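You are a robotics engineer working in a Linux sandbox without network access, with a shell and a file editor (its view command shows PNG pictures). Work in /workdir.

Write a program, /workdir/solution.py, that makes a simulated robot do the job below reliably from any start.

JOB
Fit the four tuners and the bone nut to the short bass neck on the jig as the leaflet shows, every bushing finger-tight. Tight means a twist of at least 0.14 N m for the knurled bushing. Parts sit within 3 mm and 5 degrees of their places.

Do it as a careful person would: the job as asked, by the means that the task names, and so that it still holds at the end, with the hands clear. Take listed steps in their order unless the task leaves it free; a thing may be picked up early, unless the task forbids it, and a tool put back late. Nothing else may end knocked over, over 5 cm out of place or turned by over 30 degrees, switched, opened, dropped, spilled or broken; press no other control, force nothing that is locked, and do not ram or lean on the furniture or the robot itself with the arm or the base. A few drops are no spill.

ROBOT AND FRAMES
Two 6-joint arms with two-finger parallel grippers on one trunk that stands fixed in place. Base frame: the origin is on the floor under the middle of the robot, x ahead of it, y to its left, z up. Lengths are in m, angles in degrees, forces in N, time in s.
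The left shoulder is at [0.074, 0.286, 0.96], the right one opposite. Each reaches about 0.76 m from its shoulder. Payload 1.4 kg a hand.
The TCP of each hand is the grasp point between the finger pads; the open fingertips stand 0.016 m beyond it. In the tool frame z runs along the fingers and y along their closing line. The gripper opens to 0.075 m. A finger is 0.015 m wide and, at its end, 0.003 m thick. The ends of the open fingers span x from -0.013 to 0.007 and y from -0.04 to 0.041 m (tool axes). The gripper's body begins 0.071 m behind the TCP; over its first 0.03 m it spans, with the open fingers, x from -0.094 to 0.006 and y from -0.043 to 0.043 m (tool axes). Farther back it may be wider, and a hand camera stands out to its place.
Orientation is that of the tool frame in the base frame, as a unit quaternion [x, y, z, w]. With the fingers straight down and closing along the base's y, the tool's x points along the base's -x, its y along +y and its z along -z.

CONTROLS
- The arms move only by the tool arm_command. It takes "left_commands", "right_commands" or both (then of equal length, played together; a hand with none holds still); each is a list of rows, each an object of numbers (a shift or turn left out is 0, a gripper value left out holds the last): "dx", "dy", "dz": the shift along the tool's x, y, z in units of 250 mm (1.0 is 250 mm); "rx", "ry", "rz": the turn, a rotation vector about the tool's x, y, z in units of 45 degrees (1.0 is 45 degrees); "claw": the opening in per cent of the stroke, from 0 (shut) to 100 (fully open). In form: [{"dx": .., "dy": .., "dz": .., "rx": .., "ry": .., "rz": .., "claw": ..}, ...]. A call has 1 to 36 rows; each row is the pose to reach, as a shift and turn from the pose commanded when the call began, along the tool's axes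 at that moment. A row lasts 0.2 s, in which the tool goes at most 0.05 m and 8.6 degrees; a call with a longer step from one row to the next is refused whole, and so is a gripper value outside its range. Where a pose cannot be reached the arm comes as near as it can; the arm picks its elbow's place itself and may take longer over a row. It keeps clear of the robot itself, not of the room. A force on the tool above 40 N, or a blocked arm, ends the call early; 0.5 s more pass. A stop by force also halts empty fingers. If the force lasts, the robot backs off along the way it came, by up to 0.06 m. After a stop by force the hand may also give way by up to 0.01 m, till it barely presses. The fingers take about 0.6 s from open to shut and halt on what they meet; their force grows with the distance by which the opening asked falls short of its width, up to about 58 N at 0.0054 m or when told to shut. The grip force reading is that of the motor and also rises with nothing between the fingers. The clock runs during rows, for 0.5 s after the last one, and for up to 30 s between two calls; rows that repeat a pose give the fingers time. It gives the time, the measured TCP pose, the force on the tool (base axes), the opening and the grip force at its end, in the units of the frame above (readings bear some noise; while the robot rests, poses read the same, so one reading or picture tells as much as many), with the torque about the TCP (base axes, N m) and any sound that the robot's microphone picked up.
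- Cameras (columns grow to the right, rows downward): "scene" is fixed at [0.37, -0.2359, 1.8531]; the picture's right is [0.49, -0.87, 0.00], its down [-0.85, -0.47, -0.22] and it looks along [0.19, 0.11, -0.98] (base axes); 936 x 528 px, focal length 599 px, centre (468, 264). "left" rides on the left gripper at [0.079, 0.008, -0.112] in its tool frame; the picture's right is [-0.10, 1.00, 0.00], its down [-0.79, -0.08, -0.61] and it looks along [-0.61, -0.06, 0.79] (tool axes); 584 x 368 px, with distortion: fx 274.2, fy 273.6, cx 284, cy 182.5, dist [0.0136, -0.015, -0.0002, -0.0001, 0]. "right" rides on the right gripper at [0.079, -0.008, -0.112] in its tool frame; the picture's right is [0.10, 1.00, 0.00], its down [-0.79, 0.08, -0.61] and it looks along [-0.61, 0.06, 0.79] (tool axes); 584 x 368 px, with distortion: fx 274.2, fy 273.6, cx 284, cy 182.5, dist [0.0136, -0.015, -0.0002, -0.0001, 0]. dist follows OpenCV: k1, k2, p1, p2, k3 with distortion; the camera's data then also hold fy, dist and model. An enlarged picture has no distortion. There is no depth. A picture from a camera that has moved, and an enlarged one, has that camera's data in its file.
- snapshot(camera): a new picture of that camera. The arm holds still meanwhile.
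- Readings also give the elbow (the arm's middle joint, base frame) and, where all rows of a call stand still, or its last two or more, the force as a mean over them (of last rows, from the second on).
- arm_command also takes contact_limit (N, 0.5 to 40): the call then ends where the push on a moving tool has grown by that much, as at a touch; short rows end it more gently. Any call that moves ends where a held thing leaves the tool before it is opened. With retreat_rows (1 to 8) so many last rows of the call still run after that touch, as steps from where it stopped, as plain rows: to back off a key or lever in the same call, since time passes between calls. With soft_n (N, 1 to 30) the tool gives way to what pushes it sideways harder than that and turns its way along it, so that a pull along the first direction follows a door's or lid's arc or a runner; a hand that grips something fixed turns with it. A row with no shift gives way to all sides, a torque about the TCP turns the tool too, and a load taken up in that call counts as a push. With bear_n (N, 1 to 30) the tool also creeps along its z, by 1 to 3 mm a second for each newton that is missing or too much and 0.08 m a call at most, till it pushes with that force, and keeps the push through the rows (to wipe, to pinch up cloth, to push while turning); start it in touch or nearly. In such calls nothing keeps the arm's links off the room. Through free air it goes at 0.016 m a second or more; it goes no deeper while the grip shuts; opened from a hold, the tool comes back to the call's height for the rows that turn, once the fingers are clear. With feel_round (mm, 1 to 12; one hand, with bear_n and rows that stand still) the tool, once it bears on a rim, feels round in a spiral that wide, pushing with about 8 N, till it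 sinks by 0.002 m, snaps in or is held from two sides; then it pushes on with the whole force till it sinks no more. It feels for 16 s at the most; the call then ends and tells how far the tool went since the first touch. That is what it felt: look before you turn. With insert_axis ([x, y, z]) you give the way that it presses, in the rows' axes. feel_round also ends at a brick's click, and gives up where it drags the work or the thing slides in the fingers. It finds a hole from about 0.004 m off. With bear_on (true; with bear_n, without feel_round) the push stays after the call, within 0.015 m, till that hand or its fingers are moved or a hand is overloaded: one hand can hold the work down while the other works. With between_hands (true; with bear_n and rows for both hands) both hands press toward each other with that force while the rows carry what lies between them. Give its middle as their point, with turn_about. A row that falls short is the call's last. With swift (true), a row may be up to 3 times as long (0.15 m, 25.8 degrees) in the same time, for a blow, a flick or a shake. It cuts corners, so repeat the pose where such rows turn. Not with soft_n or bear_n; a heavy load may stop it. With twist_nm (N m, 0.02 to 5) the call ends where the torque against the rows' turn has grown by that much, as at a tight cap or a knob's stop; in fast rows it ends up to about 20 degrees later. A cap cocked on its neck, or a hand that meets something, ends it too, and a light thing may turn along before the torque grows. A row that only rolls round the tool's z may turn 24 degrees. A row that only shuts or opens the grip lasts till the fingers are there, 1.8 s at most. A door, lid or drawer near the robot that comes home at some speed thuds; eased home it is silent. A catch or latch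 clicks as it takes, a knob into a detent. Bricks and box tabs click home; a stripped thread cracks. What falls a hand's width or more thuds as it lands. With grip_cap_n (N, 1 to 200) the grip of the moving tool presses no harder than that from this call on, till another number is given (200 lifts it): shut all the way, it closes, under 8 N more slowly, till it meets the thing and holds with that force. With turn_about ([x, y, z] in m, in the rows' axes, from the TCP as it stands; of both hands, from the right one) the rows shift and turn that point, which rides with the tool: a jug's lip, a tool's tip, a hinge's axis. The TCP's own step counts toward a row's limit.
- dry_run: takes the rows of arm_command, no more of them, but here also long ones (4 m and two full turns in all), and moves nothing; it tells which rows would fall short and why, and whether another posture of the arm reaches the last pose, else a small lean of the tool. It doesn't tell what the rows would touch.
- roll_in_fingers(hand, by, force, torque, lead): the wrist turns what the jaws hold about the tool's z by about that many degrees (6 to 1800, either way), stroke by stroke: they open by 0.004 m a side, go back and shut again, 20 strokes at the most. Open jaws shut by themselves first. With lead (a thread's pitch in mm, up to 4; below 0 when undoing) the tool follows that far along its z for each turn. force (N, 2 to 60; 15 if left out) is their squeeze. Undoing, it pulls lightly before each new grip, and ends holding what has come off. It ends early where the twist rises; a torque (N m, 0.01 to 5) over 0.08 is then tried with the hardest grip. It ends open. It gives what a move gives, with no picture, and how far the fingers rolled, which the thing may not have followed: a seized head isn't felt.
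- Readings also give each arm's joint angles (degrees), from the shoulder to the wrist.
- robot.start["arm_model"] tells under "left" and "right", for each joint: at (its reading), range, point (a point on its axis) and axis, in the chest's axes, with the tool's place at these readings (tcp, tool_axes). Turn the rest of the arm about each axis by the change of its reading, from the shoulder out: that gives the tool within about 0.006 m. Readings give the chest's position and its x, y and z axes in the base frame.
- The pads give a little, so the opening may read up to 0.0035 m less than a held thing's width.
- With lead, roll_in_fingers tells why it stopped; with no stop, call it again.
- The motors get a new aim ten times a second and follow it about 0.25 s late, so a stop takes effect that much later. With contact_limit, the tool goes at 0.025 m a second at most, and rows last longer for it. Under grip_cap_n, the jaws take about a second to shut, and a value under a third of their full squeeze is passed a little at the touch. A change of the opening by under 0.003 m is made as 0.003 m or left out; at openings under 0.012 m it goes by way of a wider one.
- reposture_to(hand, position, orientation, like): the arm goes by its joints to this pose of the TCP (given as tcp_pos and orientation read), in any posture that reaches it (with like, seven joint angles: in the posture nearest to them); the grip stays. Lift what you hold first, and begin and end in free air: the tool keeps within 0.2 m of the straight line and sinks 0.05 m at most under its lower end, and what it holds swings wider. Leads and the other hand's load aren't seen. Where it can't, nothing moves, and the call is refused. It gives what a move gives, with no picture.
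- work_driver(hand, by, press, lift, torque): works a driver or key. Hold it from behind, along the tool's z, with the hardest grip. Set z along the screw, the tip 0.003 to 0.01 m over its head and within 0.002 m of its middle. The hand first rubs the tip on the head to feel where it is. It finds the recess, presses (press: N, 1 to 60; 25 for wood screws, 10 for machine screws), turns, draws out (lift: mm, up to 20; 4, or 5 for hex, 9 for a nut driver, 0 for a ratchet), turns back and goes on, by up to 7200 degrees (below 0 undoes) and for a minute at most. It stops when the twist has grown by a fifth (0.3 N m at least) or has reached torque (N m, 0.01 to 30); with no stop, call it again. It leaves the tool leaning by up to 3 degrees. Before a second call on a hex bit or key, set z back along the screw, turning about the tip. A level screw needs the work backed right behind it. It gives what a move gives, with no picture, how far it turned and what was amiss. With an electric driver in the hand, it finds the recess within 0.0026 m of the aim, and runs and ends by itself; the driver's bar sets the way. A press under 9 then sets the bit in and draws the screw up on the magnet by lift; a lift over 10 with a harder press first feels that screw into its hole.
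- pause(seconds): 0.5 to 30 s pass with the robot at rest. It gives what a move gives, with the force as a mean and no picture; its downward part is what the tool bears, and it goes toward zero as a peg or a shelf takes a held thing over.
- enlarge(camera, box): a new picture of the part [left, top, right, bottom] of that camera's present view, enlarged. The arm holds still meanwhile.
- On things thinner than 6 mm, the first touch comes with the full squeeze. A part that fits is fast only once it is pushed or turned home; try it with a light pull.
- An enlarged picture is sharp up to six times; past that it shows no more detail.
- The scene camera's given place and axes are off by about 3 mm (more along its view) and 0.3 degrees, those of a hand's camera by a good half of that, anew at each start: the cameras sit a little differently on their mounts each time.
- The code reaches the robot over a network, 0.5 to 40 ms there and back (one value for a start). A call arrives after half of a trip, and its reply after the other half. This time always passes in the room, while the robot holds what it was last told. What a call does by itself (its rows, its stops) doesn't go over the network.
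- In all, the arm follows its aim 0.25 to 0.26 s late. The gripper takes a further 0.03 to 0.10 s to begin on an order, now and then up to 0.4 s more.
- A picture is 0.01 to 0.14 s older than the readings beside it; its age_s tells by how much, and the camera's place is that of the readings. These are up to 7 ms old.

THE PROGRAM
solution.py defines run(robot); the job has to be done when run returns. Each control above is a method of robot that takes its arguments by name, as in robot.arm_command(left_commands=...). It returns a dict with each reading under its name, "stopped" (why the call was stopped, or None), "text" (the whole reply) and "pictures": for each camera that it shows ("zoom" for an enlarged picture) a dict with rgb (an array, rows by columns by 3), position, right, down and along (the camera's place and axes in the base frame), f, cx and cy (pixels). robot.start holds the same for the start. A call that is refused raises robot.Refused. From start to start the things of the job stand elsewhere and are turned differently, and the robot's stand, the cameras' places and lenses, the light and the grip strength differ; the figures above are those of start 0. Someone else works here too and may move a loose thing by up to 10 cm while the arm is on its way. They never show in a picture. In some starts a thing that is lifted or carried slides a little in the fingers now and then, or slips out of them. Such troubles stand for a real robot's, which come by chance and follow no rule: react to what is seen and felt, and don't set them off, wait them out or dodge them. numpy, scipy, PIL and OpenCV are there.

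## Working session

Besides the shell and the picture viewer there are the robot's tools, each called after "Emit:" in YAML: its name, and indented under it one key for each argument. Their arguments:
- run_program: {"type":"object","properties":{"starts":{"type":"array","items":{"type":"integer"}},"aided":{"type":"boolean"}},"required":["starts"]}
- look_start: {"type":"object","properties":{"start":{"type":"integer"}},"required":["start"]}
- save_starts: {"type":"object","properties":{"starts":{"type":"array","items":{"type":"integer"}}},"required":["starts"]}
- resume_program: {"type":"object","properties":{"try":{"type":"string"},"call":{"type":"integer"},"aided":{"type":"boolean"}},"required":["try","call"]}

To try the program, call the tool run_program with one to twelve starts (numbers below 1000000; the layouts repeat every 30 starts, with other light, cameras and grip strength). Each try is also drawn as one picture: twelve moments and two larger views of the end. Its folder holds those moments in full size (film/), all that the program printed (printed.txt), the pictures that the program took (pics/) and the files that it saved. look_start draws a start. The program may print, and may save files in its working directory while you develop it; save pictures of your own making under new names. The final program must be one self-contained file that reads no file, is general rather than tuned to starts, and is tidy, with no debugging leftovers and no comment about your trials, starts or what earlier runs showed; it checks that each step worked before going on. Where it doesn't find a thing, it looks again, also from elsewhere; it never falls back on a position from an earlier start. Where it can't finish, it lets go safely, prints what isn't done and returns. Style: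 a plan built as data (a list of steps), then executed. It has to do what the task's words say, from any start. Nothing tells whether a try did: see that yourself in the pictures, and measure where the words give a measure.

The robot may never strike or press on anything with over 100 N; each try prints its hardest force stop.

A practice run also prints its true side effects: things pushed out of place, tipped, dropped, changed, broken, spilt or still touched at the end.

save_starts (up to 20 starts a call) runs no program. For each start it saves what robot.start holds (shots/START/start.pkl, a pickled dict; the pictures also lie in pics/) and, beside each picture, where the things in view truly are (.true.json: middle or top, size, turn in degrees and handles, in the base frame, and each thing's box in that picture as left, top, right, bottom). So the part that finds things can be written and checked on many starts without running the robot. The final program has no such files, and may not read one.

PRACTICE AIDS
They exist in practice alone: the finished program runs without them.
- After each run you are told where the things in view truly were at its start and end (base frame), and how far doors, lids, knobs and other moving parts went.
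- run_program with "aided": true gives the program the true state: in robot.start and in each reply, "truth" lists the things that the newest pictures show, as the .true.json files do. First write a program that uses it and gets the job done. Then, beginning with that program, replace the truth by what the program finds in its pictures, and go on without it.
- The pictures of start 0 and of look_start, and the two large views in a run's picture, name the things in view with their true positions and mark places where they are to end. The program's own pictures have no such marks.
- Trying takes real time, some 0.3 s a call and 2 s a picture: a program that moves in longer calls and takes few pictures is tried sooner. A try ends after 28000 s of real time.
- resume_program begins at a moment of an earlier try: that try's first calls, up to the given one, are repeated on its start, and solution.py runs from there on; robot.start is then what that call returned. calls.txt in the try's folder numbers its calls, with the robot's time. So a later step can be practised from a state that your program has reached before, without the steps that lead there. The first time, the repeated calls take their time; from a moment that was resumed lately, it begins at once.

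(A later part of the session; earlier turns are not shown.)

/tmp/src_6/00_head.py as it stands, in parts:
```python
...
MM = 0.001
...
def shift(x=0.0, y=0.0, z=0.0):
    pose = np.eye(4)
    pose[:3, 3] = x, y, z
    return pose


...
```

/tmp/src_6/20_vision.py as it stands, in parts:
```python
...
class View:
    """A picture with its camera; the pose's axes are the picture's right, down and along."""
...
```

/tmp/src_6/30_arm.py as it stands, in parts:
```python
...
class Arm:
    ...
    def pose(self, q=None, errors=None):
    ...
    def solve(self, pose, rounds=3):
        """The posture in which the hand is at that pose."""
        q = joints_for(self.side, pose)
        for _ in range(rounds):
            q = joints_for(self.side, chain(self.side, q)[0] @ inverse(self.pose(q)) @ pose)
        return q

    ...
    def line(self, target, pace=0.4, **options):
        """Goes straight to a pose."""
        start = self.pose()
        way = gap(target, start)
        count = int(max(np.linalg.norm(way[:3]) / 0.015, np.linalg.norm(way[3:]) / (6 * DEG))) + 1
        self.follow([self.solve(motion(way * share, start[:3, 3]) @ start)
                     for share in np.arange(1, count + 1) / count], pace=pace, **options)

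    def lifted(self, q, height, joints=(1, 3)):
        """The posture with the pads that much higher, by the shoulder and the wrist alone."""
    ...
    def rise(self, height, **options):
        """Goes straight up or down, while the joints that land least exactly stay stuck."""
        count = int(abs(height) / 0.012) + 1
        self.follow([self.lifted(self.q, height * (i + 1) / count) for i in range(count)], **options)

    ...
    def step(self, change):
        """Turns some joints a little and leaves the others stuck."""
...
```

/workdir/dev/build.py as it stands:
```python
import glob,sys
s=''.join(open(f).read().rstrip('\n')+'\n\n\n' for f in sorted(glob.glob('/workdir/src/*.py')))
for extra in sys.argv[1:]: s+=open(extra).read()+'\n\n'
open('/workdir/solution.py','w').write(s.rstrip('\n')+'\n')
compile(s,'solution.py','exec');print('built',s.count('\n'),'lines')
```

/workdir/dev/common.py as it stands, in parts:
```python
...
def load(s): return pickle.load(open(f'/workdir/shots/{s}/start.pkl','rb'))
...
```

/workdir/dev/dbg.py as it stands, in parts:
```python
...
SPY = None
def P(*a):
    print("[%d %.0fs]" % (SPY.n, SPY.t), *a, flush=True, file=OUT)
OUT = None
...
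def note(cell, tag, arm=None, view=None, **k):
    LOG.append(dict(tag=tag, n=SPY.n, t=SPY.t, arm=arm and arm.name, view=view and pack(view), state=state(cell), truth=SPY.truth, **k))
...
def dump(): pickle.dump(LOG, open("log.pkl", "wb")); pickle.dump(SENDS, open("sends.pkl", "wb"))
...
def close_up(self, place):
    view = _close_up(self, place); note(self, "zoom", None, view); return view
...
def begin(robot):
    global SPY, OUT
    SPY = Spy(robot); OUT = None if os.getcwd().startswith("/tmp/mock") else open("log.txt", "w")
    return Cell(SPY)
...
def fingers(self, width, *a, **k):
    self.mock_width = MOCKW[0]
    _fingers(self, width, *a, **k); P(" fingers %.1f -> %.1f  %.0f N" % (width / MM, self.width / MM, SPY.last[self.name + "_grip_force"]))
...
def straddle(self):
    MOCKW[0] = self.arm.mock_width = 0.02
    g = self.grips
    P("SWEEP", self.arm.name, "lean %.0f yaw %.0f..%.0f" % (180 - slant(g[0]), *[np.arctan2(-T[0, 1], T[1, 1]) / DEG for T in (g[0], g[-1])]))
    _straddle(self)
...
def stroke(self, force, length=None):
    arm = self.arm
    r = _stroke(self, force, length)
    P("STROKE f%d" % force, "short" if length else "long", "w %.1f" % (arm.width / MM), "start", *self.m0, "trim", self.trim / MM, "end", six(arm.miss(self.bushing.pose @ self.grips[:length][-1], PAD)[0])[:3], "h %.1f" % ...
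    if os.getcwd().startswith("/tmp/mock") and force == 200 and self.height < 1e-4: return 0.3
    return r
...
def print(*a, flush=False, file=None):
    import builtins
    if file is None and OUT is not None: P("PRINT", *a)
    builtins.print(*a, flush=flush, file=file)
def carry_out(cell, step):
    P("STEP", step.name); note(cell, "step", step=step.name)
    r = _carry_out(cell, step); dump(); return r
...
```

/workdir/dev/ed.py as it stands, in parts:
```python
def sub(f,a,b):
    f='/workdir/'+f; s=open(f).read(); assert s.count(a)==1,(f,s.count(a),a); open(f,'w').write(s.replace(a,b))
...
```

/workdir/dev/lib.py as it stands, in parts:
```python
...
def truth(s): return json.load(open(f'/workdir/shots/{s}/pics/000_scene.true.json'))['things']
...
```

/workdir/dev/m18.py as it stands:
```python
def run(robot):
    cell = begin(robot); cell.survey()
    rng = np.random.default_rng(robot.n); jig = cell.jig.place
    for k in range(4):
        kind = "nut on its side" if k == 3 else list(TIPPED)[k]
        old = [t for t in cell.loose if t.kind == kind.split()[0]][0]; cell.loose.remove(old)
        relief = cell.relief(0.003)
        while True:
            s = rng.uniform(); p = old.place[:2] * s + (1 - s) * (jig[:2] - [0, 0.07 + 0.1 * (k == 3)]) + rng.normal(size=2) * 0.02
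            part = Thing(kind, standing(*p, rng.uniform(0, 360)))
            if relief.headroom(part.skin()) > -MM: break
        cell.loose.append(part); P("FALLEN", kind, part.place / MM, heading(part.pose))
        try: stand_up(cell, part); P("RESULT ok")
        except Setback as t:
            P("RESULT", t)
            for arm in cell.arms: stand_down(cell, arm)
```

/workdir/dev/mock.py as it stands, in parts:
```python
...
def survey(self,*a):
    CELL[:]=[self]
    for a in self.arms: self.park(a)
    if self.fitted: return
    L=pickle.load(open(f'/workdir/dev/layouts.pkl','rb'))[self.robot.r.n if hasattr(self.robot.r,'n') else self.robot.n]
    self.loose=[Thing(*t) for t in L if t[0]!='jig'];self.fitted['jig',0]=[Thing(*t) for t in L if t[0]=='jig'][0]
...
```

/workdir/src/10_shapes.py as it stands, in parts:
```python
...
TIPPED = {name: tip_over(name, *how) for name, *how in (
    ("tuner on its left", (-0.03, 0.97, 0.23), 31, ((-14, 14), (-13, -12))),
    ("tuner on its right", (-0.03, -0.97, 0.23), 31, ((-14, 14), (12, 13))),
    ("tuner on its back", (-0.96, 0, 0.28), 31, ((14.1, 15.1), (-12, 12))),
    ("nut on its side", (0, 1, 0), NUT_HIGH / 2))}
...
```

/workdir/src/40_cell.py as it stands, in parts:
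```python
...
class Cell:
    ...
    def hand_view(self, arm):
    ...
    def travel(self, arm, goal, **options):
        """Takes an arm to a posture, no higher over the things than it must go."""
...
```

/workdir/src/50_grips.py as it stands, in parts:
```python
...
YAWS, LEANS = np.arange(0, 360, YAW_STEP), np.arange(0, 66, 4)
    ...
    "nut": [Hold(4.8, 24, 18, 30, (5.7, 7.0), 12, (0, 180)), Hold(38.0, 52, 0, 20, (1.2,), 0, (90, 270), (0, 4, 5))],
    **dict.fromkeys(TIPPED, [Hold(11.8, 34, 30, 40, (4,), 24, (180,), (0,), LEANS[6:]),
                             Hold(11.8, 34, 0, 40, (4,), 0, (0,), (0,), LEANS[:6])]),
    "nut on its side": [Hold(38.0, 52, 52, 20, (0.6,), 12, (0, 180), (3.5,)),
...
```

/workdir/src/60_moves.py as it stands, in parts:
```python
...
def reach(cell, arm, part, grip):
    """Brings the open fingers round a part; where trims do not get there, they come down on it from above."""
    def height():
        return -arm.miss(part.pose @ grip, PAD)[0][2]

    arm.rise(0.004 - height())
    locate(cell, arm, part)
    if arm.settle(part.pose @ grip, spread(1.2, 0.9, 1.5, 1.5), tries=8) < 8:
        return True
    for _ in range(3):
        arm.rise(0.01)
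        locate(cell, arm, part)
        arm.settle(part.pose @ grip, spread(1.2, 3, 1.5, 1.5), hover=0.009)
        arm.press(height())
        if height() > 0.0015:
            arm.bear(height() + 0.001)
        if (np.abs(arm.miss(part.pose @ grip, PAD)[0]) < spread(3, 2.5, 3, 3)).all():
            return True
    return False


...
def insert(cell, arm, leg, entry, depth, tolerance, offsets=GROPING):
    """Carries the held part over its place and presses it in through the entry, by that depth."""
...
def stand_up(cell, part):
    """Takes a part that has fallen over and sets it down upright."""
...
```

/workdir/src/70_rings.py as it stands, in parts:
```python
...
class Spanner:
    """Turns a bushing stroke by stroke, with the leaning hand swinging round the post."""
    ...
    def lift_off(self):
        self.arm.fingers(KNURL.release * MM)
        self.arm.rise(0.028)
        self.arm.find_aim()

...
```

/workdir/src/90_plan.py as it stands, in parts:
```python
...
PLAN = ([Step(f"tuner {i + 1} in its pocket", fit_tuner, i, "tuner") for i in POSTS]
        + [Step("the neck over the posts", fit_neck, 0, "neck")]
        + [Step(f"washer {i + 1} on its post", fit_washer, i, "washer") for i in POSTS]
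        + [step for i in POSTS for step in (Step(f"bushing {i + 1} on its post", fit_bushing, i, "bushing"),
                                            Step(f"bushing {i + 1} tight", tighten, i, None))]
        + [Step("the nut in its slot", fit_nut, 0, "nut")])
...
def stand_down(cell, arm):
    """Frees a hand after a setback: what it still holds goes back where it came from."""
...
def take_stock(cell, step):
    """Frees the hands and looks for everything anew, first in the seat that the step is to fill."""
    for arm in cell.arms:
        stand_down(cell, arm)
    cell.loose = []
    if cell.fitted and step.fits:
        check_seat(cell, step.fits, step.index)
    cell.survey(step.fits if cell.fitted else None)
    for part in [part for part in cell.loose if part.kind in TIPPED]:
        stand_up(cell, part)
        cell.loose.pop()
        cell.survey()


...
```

View /tmp/a.png

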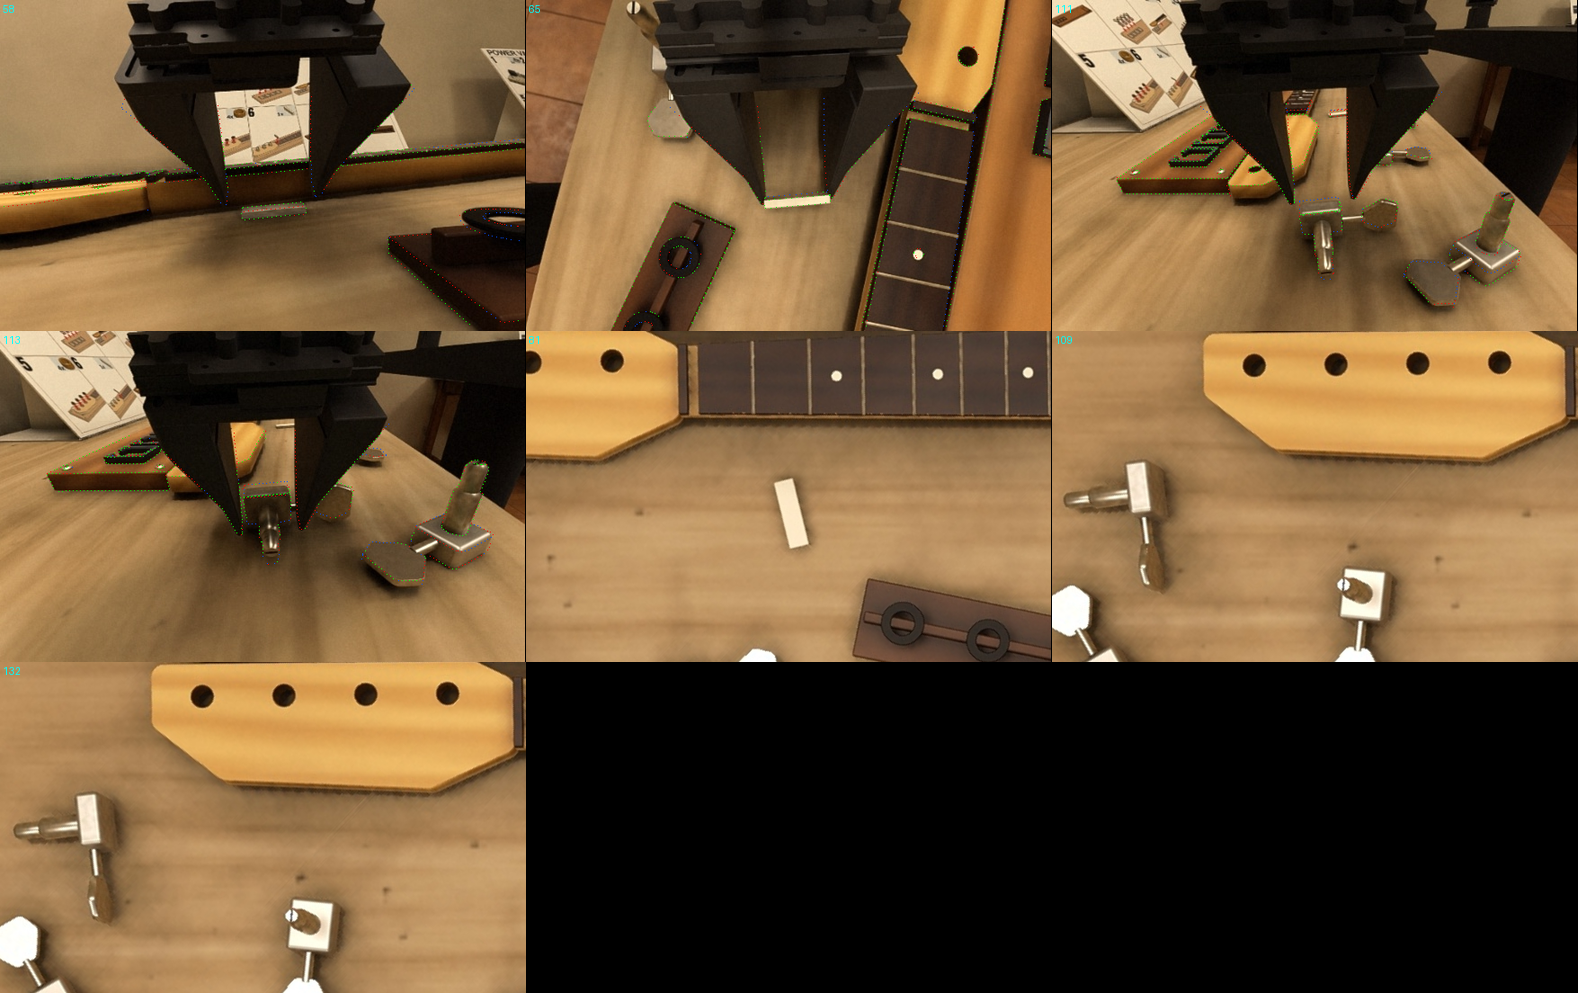

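```bash
cd /workdir && cat > /tmp/e.py <<'EOF'
import sys; sys.path.insert(0,'/workdir/dev')
from ed import *
sub('src/50_grips.py','(180,), (0,), LEANS[6:])','(180,), (3,), LEANS[6:])')
sub('src/50_grips.py','(0,), (0,), LEANS[:6])','(0,), (-3,), LEANS[:7])')
sub('src/90_plan.py','''    for part in [part for part in cell.loose if part.kind in TIPPED]:
        stand_up(cell, part)
        cell.loose.pop()
        cell.survey()
''','''    for _ in range(3):
        for part in [part for part in cell.loose if part.kind in TIPPED]:
            stand_up(cell, part)
            cell.loose.pop()
            cell.survey(step.fits)
''')
EOF
python /tmp/e.py; grep -E "STROKE|SWEEP|HALT|PRINT" runs/045_start162/log.txt | tail -22 | cut -c1-200;  grep -E "STROKE f200" runs/045_start1*/log.txt | cut -c10-200; python - <<'EOF'
import json
print(json.load(open('/workdir/shots/0/pics/000_scene.true.json'))['things'][:3])
EOF
```

```text
[531 968s] STROKE f20 long w 19.8 start [ 0.4 -0.6  0.6] 1 trim [ 0.4 -2.7  0.8] end [-0.2 -3.5  0.8] h 1.1 twist 0.16
[534 979s] STROKE f20 long w 19.8 start [-0.9 -0.  -1. ] 1 trim [ 0.1 -2.7  0.4] end [-0.3 -2.7  0.1] h 0.8 twist 0.07
[537 990s] STROKE f20 long w 19.6 start [0.2 0.3 0.6] 1 trim [ 0.2 -2.6  0.6] end [ 1.3 -3.9  1.8] h 0.7 twist 0.09
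[540 1002s] STROKE f20 long w 19.8 start [-0.4 -0.   0.1] 1 trim [ 0.  -2.6  0.7] end [ 0.2 -4.1  2. ] h 0.4 twist 0.12
[543 1010s] STROKE f200 short w 19.6 start [ 0.2 -0.8  0.2] 1 trim [ 0.1 -2.9  0.7] end [ 1.1 -2.1  0.3] h 0.2 twist 0.06
[546 1020s] STROKE f20 long w 19.8 start [-1.7 -0.1 -2.3] 1 trim [-0.6 -2.9 -0.2] end [-1.6 -4.4  1. ] h 0.2 twist 0.22
[549 1029s] STROKE f200 short w 19.1 start [ 1.4 -0.9  2.7] 1 trim [-0.  -3.3  0.9] end [ 2.3 -1.8  0.9] h 0.0 twist 0.32
[552 1037s] STROKE f200 short w 17.6 start [-0.8  1.1 -0.8] 1 trim [-0.3 -2.9  0.5] end [ 3.1 -0.3 -1.9] h 0.3 twist 0.18
[555 1044s]   HALT time_s: 1044.0 | left_tcp_pos: [0.699, 0.2753, 0.7995] | left_orientation: [-0.071, 0.878, 0.041, 0.472] | left_ft_force: [-4.4, 0.4, 3.6] | left_mean force: [-3.09, -1.27, 3.62] | 
[555 1044s] STROKE f200 short w 13.9 start [ 0.9  1.6 -0.4] 1 trim [ 0.  -2.2  0.4] end [ 4.5 -0.7 -2.4] h 0.2 twist None
[558 1048s] SWEEP left lean 60 yaw 42..-36
[560 1050s] PRINT bushing 4 tight: the left camera does not show what it should
[574 1062s] SWEEP left lean 60 yaw 42..-36
[576 1071s] PRINT bushing 4 tight: the left camera does not show what it should
[590 1084s] SWEEP left lean 60 yaw 42..-36
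[592 1093s] PRINT bushing 4 tight: the left camera does not show what it should
[606 1107s] SWEEP left lean 60 yaw 42..-36
[608 1116s] PRINT bushing 4 tight: the left camera does not show what it should
[622 1129s] SWEEP left lean 60 yaw 42..-36
[624 1139s] PRINT bushing 4 tight: the left camera does not show what it should
[638 1153s] SWEEP left lean 60 yaw 42..-36
[640 1163s] PRINT bushing 4 tight: the left camera does not show what it should
start151/log.txt:[431 856s] STROKE f200 short w 19.6 start [-0.2  0.1  0.1] 1 trim [-1.  -2.7 -2.3] end [ 0.8 -0.6 -0.6] h -0.0 twist 0.12
start151/log.txt:[444 884s] STROKE f200 short w 19.2 start [1.6 1.8 2.3] 1 trim [-0.2 -1.4 -1. ] end [1.6 0.3 0.7] h -0.1 twist 0.36
start151/log.txt:[447 890s] STROKE f200 short w 19.4 start [ 0.6 -1.1 -1.1] 1 trim [ 0.  -1.9 -1.5] end [ 1.5 -0.3 -1.4] h -0.2 twist 0.16
start151/log.txt:[450 897s] STROKE f200 short w 19.6 start [-2.  -0.4 -0.6] 1 trim [-0.8 -2.  -1.7] end [ 1.8 -0.2 -0.4] h -0.2 twist 0.46
start153/log.txt:[304 638s] STROKE f200 short w 19.5 start [0.1 0.5 0.7] 1 trim [ 0.4 -1.8 -0.8] end [ 1.2  0.2 -0. ] h 0.0 twist 0.21
start153/log.txt:[311 651s] STROKE f200 short w 19.2 start [2.1 1.6 1. ] 3 trim [-0.7 -1.  -2.2] end [ 1.2  0.1 -0.1] h -0.1 twist 0.37
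start153/log.txt:[314 658s] STROKE f200 short w 19.6 start [ 2.5 -0.7  1.1] 1 trim [ 0.4 -1.2 -1.8] end [1.9 0.5 0.1] h 0.1 twist 0.41
start155/log.txt:[335 685s] STROKE f200 short w 19.6 start [-1.3  0.2 -0.9] 1 trim [-0.5 -3.8 -2.5] end [-0.4 -1.2 -2.3] h 0.4 twist 0.05
start155/log.txt:[344 715s] STROKE f200 short w 19.2 start [0.3 0.1 1.1] 1 trim [-0.2 -3.6 -2.6] end [ 1.4 -0.7 -0.1] h -0.2 twist 0.32
start155/log.txt:[347 722s] STROKE f200 short w 19.6 start [-0.  -0.3 -0.9] 1 trim [-0.2 -3.7 -3. ] end [ 0.5 -1.3 -1.1] h 0.4 twist 0.20
start155/log.txt:[350 729s] STROKE f200 short w 19.6 start [-0.3  0.7 -1.6] 1 trim [-0.3 -3.4 -3.6] end [-0.6 -2.  -1.6] h 0.2 twist 0.37
start157/log.txt:[370 757s] STROKE f200 short w 19.5 start [-1.2  0.  -0.2] 1 trim [ 1.2 -2.5  2.4] end [-0.2 -0.5 -1.9] h 0.1 twist 0.23
start157/log.txt:[373 764s] STROKE f200 short w 19.8 start [ 0.4 -0.8 -0.8] 1 trim [ 1.3 -2.8  2.1] end [-0.8 -1.6 -1.5] h 0.5 twist 0.36
start157/log.txt:[376 771s] STROKE f200 short w 12.7 start [-1.  -1.1 -2.8] 1 trim [ 0.9 -3.3  1. ] end [-7.4 -4.7 -7.3] h 0.3 twist None
start157/log.txt:[387 790s] STROKE f200 short w 19.5 start [ 1.7 -1.6  1.2] 1 trim [ 1.6 -3.9  1.5] end [-0.7 -1.2 -0.4] h 0.2 twist 0.31
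start158/log.txt:[516 982s] STROKE f200 short w 19.2 start [ 0.  -0.6 -0.2] 1 trim [-0.7 -4.1 -0.8] end [-0.1 -1.  -0.8] h 0.1 twist 0.06
start158/log.txt:[522 1001s] STROKE f200 short w 19.5 start [-1.7  1.  -1.1] 1 trim [-1.8 -3.6 -1.4] end [-1.4 -1.9 -1.5] h -0.0 twist 0.17
start158/log.txt:[525 1007s] STROKE f200 short w 19.5 start [-0.4 -0.3 -0.2] 1 trim [-1.9 -3.7 -1.5] end [ 0.2 -1.5  0.1] h -0.1 twist 0.40
start158/log.txt:[528 1013s] STROKE f200 short w 19.5 start [ 0.9 -0.3  1. ] 1 trim [-1.6 -3.8 -1.1] end [ 2.2 -1.4  0.1] h -0.2 twist 0.47
start159/log.txt:[572 1062s] STROKE f200 short w 19.5 start [-1.7 -0.3  1.2] 1 trim [ 0.6 -3.2  1.7] end [-1.6 -0.6  0.7] h 0.8 twist 0.06
start159/log.txt:[578 1078s] STROKE f200 short w 19.1 start [ 0.1  0.6 -0.9] 1 trim [ 1.  -2.4  0.3] end [ 0.2 -0.1 -2.5] h -0.4 twist 0.16
start159/log.txt:[585 1090s] STROKE f200 short w 19.5 start [-1.   0.2  0.1] 3 trim [ 1.1 -0.9 -0.1] end [-1.4 -2.2 -0.1] h 0.3 twist 0.21
start159/log.txt:[588 1096s] STROKE f200 short w 19.1 start [-1.6 -1.7 -0.9] 1 trim [ 0.4 -1.6 -0.4] end [-1.  -1.6 -1.3] h 0.0 twist 0.46
start159/log.txt:[591 1102s] STROKE f200 short w 19.9 start [-0.  -0.4 -1.5] 1 trim [ 0.4 -1.8 -1. ] end [ 0.6 -0.8 -1.7] h -0.0 twist 0.39
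start162/log.txt:[543 1010s] STROKE f200 short w 19.6 start [ 0.2 -0.8  0.2] 1 trim [ 0.1 -2.9  0.7] end [ 1.1 -2.1  0.3] h 0.2 twist 0.06
start162/log.txt:[549 1029s] STROKE f200 short w 19.1 start [ 1.4 -0.9  2.7] 1 trim [-0.  -3.3  0.9] end [ 2.3 -1.8  0.9] h 0.0 twist 0.32
start162/log.txt:[552 1037s] STROKE f200 short w 17.6 start [-0.8  1.1 -0.8] 1 trim [-0.3 -2.9  0.5] end [ 3.1 -0.3 -1.9] h 0.3 twist 0.18
start162/log.txt:[555 1044s] STROKE f200 short w 13.9 start [ 0.9  1.6 -0.4] 1 trim [ 0.  -2.2  0.4] end [ 4.5 -0.7 -2.4] h 0.2 twist None
start166/log.txt:[450 846s] STROKE f200 short w 19.6 start [ 1.2  0.7 -0.5] 1 trim [ 1.4 -1.9  1.3] end [ 0.8 -0.3 -2.3] h 0.1 twist 0.12
start166/log.txt:[467 879s] STROKE f200 short w 19.3 start [-0.7  1.2  0.7] 1 trim [-0.2  0.3 -0.6] end [ 1.2  0.3 -0. ] h 0.2 twist 0.31
start166/log.txt:[470 885s] STROKE f200 short w 19.6 start [-1.1 -1.8 -2. ] 1 trim [-0.6 -0.4 -1.4] end [-0.5 -1.4 -2.7] h -0.0 twist 0.13
start166/log.txt:[473 891s] STROKE f200 short w 19.3 start [-0.2 -0.9  0.1] 1 trim [-0.7 -0.8 -1.3] end [ 0.5 -0.1 -1. ] h 0.1 twist 0.49
start167/log.txt:[434 800s] STROKE f200 short w 19.5 start [-0.1  0.1 -0. ] 1 trim [ 1.1 -2.9 -0.8] end [ 0.  -0.7 -0.5] h 0.4 twist 0.05
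start167/log.txt:[440 815s] STROKE f200 short w 19.9 start [0.5 0.3 0.2] 1 trim [ 1.3 -3.1 -0.4] end [ 0.2 -1.1  0. ] h 0.2 twist 0.28
start167/log.txt:[443 821s] STROKE f200 short w 19.5 start [-0.7  1.6  0.1] 1 trim [ 1.1 -2.4 -0.4] end [ 1.2 -0.3 -0.3] h 0.1 twist 0.51
start168/log.txt:[531 937s] STROKE f200 short w 19.2 start [-1.7  1.1  1.4] 1 trim [-1.3 -2.2 -0.9] end [-1.6 -0.5 -1.5] h 0.4 twist 0.31
start168/log.txt:[534 943s] STROKE f200 short w 11.4 start [ 0.9  1.1 -1. ] 1 trim [-1.  -1.8 -1.3] end [ 3.3  3.4 -3.7] h 0.7 twist None
start168/log.txt:[546 961s] STROKE f200 short w 14.0 start [ 2.2  1.6 -0.2] 2 trim [ 0.6 -2.   1.3] end [ 3.9  0.9 -3.9] h 0.0 twist None
start168/log.txt:[556 975s] STROKE f200 short w 19.8 start [-1.2 -0.5  0.6] 1 trim [ 0.2 -2.2  1.6] end [-1.  -0.4 -0.9] h 0.4 twist 0.26
start169/log.txt:[378 801s] STROKE f200 short w 19.6 start [-0.  -0.2  1. ] 1 trim [-0.5 -1.3 -0.2] end [-0.8  0.  -2.4] h 0.4 twist 0.07
start169/log.txt:[387 843s] STROKE f200 short w 19.3 start [-0.2 -0.6  0.2] 1 trim [-0.9 -1.8 -1.3] end [-0.5 -1.  -2.6] h -0.2 twist 0.52
start169/log.txt:[390 850s] STROKE f200 short w 19.3 start [-0.3 -0.3 -0.2] 1 trim [-1.  -1.9 -1.3] end [-0.1 -0.6 -1.8] h 0.3 twist 0.25
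[{'name': 'short bass neck', 'centre': [0.579, -0.139, 0.755], 'size': [0.583, 0.07, 0.029], 'yaw': -90.0, 'tilt': 0, 'foot_top_z': [0.74, 0.769], 'box': [347, 182, 628, 359]}, {'name': 'bone nut', 'centre': [0.526, -0.572, 0.745], 'size': [0.005, 0.038, 0.011], 'yaw': -102.0, 'tilt': 0, 'foot_top_z': [0.74, 0.751], 'box': [667, 403, 683, 421]}, {'name': 'bass tuner', 'centre': [0.454, 0.005, 0.766], 'size': [0.029, 0.07, 0.052], 'yaw': 114.0, 'tilt': 0, 'foot_top_z': [0.74, 0.792], 'box': [369, 272, 388, 310]}]
```

```bash
cd /workdir && cat > dev/e18.py <<'EOF'
def tilt(cell, tag):
    if os.getcwd().startswith("/tmp/mock"): return 5
    v = View(SPY.snapshot(camera="scene")["pictures"]["scene"])
    T = SPY.truth["things"] if isinstance(SPY.truth, dict) else SPY.truth
    neck = [t for t in T if "neck" in t["name"]][0]
    P("TILT", tag, neck["tilt"], neck["centre"], [(t["tilt"], t["centre"][0], t["centre"][2]) for t in T if t["name"] == "bass tuner"])
    return neck["tilt"]
_level = Spanner.level_neck
def pull(self):
    arm = self.arm
    spot = self.home @ shift(4 * MM, 0, 12 * MM)
    hand = spot @ self.prod
    self.cell.travel(arm, arm.lifted(arm.solve(hand), 0.02), width=0.03); arm.rise(-0.02)
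    arm.fingers(0.002, 6, grip_cap_n=20); arm.line(shift(-0.016, 0, -0.004) @ arm.pose()); P("pull F", arm.force)
    arm.fingers(0.03); arm.rise(0.03)
def level_neck(self):
    tilt(self.cell, "before"); _level(self)
    if tilt(self.cell, "pressed") >= 2:
        note(self.cell, "jam", self.arm, self.cell.hand_view(self.arm)); self.cell.close_up(self.home[:3, 3])
        pull(self)
        if tilt(self.cell, "pulled") >= 2:
            _level(self); tilt(self.cell, "pressed again")
Spanner.level_neck = level_neck
def run(robot):
    cell = begin(robot)
    which = int(abs(robot.start["right_tcp_pos"][0] + robot.start["left_tcp_pos"][1]) * 1e4) % 4
    try:
        for step in [s for s in PLAN[:-1] if s.fits in ("tuner", "neck") or s.index == which]:
            if not carry_out(cell, step): break
        else:
            tilt(cell, "tight")
            s = Spanner(cell, which); s.straddle(); P("STRESS")
            for _ in range(7): s.stroke(200, 5)
            tilt(cell, "stressed"); P("CAM OUT")
            grips = s.grips
            for back in (3, 4.5, 4.5, 6):
                s.grips = [shift(*(-back * MM * np.cross(g[:3, 1], (0, 0, 1)) + (0, 0, 0.001))) @ g for g in grips]
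                s.stroke(200, 5)
            s.lift_off(); tilt(cell, "end")
    except Exception:
        traceback.print_exc()
    for arm in cell.arms:
        with contextlib.suppress(Setback, SPY.Refused): stand_down(cell, arm)
    dump()
EOF
python dev/build.py dev/dbg.py dev/e18.py; timeout 500 python dev/mock.py 9 2>&1 | tail -32 | cut -c1-170
```

```text
built 2296 lines
[184 521s]  settle [-0.   0.  -0.   0.1  0.  -0. ]
[185 524s] STROKE f200 short w 20.0 start [-0.  0. -0.] 0 trim [-1.  -1.9 -1.1] end [0.9 1.9 2.1] h 0.0 twist -0.02
[186 526s]  fingers 34.0 -> 34.0  0 N
[187 527s] SWEEP left lean 64 yaw 30..-36
[188 529s]  settle [0.1 0.1 0.1 0.  0.1 0. ]
[189 531s] STRESS
[191 535s]  settle [-0.7 -2.1  0.3  0.  -0.1 -0. ] -> [ 0.  -0.   0.  -0.1 -0.   0. ] 1 steps 
[192 538s] STROKE f200 short w 20.0 start [-0.7 -2.1  0.3] 0 trim [-0.3 -0.8  0.1] end [0.9 1.9 2.2] h 0.0 twist -0.02
[194 542s]  settle [-0.7 -1.1 -1.2  0.1  0.  -0. ] -> [-0.4  0.  -0.2 -0.7 -0.9  1.2] 1 steps 
[195 546s] STROKE f200 short w 20.0 start [-0.7 -1.1 -1.2] 0 trim [-0.6 -1.3 -0.4] end [0.9 2.4 2.3] h 0.0 twist -0.02
[196 549s]  settle [-0.4 -0.7 -0.7  0.1  0.  -0. ]
[197 552s] STROKE f200 short w 20.0 start [-0.4 -0.7 -0.7] 0 trim [-0.8 -1.5 -0.6] end [0.9 1.9 2.2] h 0.0 twist -0.02
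[198 555s]  settle [-0.3 -0.4 -0.4  0.1  0.  -0. ]
[199 558s] STROKE f200 short w 20.0 start [-0.3 -0.4 -0.4] 0 trim [-0.9 -1.7 -0.8] end [0.9 1.9 2.2] h 0.0 twist -0.02
[200 562s]  settle [-0.2 -0.2 -0.3  0.1  0.  -0. ]
[201 565s] STROKE f200 short w 20.0 start [-0.2 -0.2 -0.3] 0 trim [-0.9 -1.8 -0.9] end [0.9 1.9 2.2] h 0.0 twist -0.02
[202 568s]  settle [-0.1 -0.1 -0.2  0.1  0.  -0. ]
[203 571s] STROKE f200 short w 20.0 start [-0.1 -0.1 -0.2] 0 trim [-1.  -1.8 -1. ] end [0.9 1.9 2.2] h 0.0 twist -0.02
[204 574s]  settle [-0.1 -0.1 -0.1  0.1  0.  -0. ]
[205 578s] STROKE f200 short w 20.0 start [-0.1 -0.1 -0.1] 0 trim [-1.  -1.9 -1. ] end [0.9 1.9 2.2] h 0.0 twist -0.02
[205 578s] CAM OUT
[206 580s]  settle [-0.  -0.  -0.   0.1  0.  -0. ]
[207 583s] STROKE f200 short w 20.0 start [-0. -0. -0.] 0 trim [-1.  -1.9 -1. ] end [0.9 1.9 2.2] h 0.0 twist -0.02
[208 586s]  settle [-0.  -0.  -0.   0.1  0.  -0. ]
[209 589s] STROKE f200 short w 20.0 start [-0. -0. -0.] 0 trim [-1.  -1.9 -1. ] end [0.9 1.9 2.2] h 0.0 twist -0.02
[210 592s]  settle [-0.  -0.  -0.   0.1  0.  -0. ]
[211 595s] STROKE f200 short w 20.0 start [-0. -0. -0.] 0 trim [-1.  -1.9 -1. ] end [0.9 1.9 2.2] h 0.0 twist -0.02
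[212 597s]  settle [-0.  -0.   0.   0.1  0.  -0. ]
[213 600s] STROKE f200 short w 20.0 start [-0. -0.  0.] 0 trim [-1.  -1.9 -1. ] end [0.9 1.9 2.2] h 0.0 twist -0.02
[214 601s]  fingers 34.0 -> 34.0  0 N
[217 605s]  fingers 46.0 -> 46.0  0 N
mock 9 sim 615 s, cpu 44 s
```

```bash
cd /workdir && sed 's/s.straddle(); P("STRESS")/s.straddle(); s.lift_off(); s.level_neck(); s.straddle(); P("STRESS")/; s/if os.getcwd().startswith("\/tmp\/mock"): return 5/return 5/; s/note(self.cell, "jam".*$/pass/' dev/e18.py > /tmp/m18.py; python dev/build.py dev/dbg.py ../tmp/m18.py; timeout 500 python dev/mock.py 9 2>&1 | grep -B16 STRESS | cut -c1-170; python dev/build.py dev/dbg.py dev/e18.py
```

```text
built 2296 lines
[181 511s] STROKE f20 long w 20.0 start [-0.  0. -0.] 0 trim [-1.  -1.9 -1.1] end [0.9 2.  1.6] h 0.2 twist -0.02
[182 515s]  settle [-0.   0.  -0.   0.1  0.  -0. ]
[183 518s] STROKE f200 short w 20.0 start [-0.  0. -0.] 0 trim [-1.  -1.9 -1.1] end [0.9 1.9 2.2] h 0.0 twist -0.02
[184 521s]  settle [-0.   0.  -0.   0.1  0.  -0. ]
[185 524s] STROKE f200 short w 20.0 start [-0.  0. -0.] 0 trim [-1.  -1.9 -1.1] end [0.9 1.9 2.1] h 0.0 twist -0.02
[186 526s]  fingers 34.0 -> 34.0  0 N
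[187 527s] SWEEP left lean 64 yaw 30..-36
[188 529s]  settle [0.1 0.1 0.1 0.  0.1 0. ]
[190 532s]  fingers 34.0 -> 34.0  0 N
[193 538s]  press [-14.2   3.  -53.1   1.    5.    0. ] of 20.0 F [0.7, 0.0, 0.0] part None
[197 545s]  fingers 2.0 -> 20.0  0 N
[198 547s] pull F [0.7 0.  0. ]
[199 548s]  fingers 30.0 -> 30.0  0 N
[202 553s]  press [-14.2   3.  -53.1   1.    5.    0. ] of 20.0 F [0.7, 0.0, 0.0] part None
[203 555s] SWEEP left lean 64 yaw 30..-36
[204 557s]  settle [-0.8 -1.9 -1.2  0.1  0.2 -0. ]
[205 558s] STRESS
built 2296 lines
```

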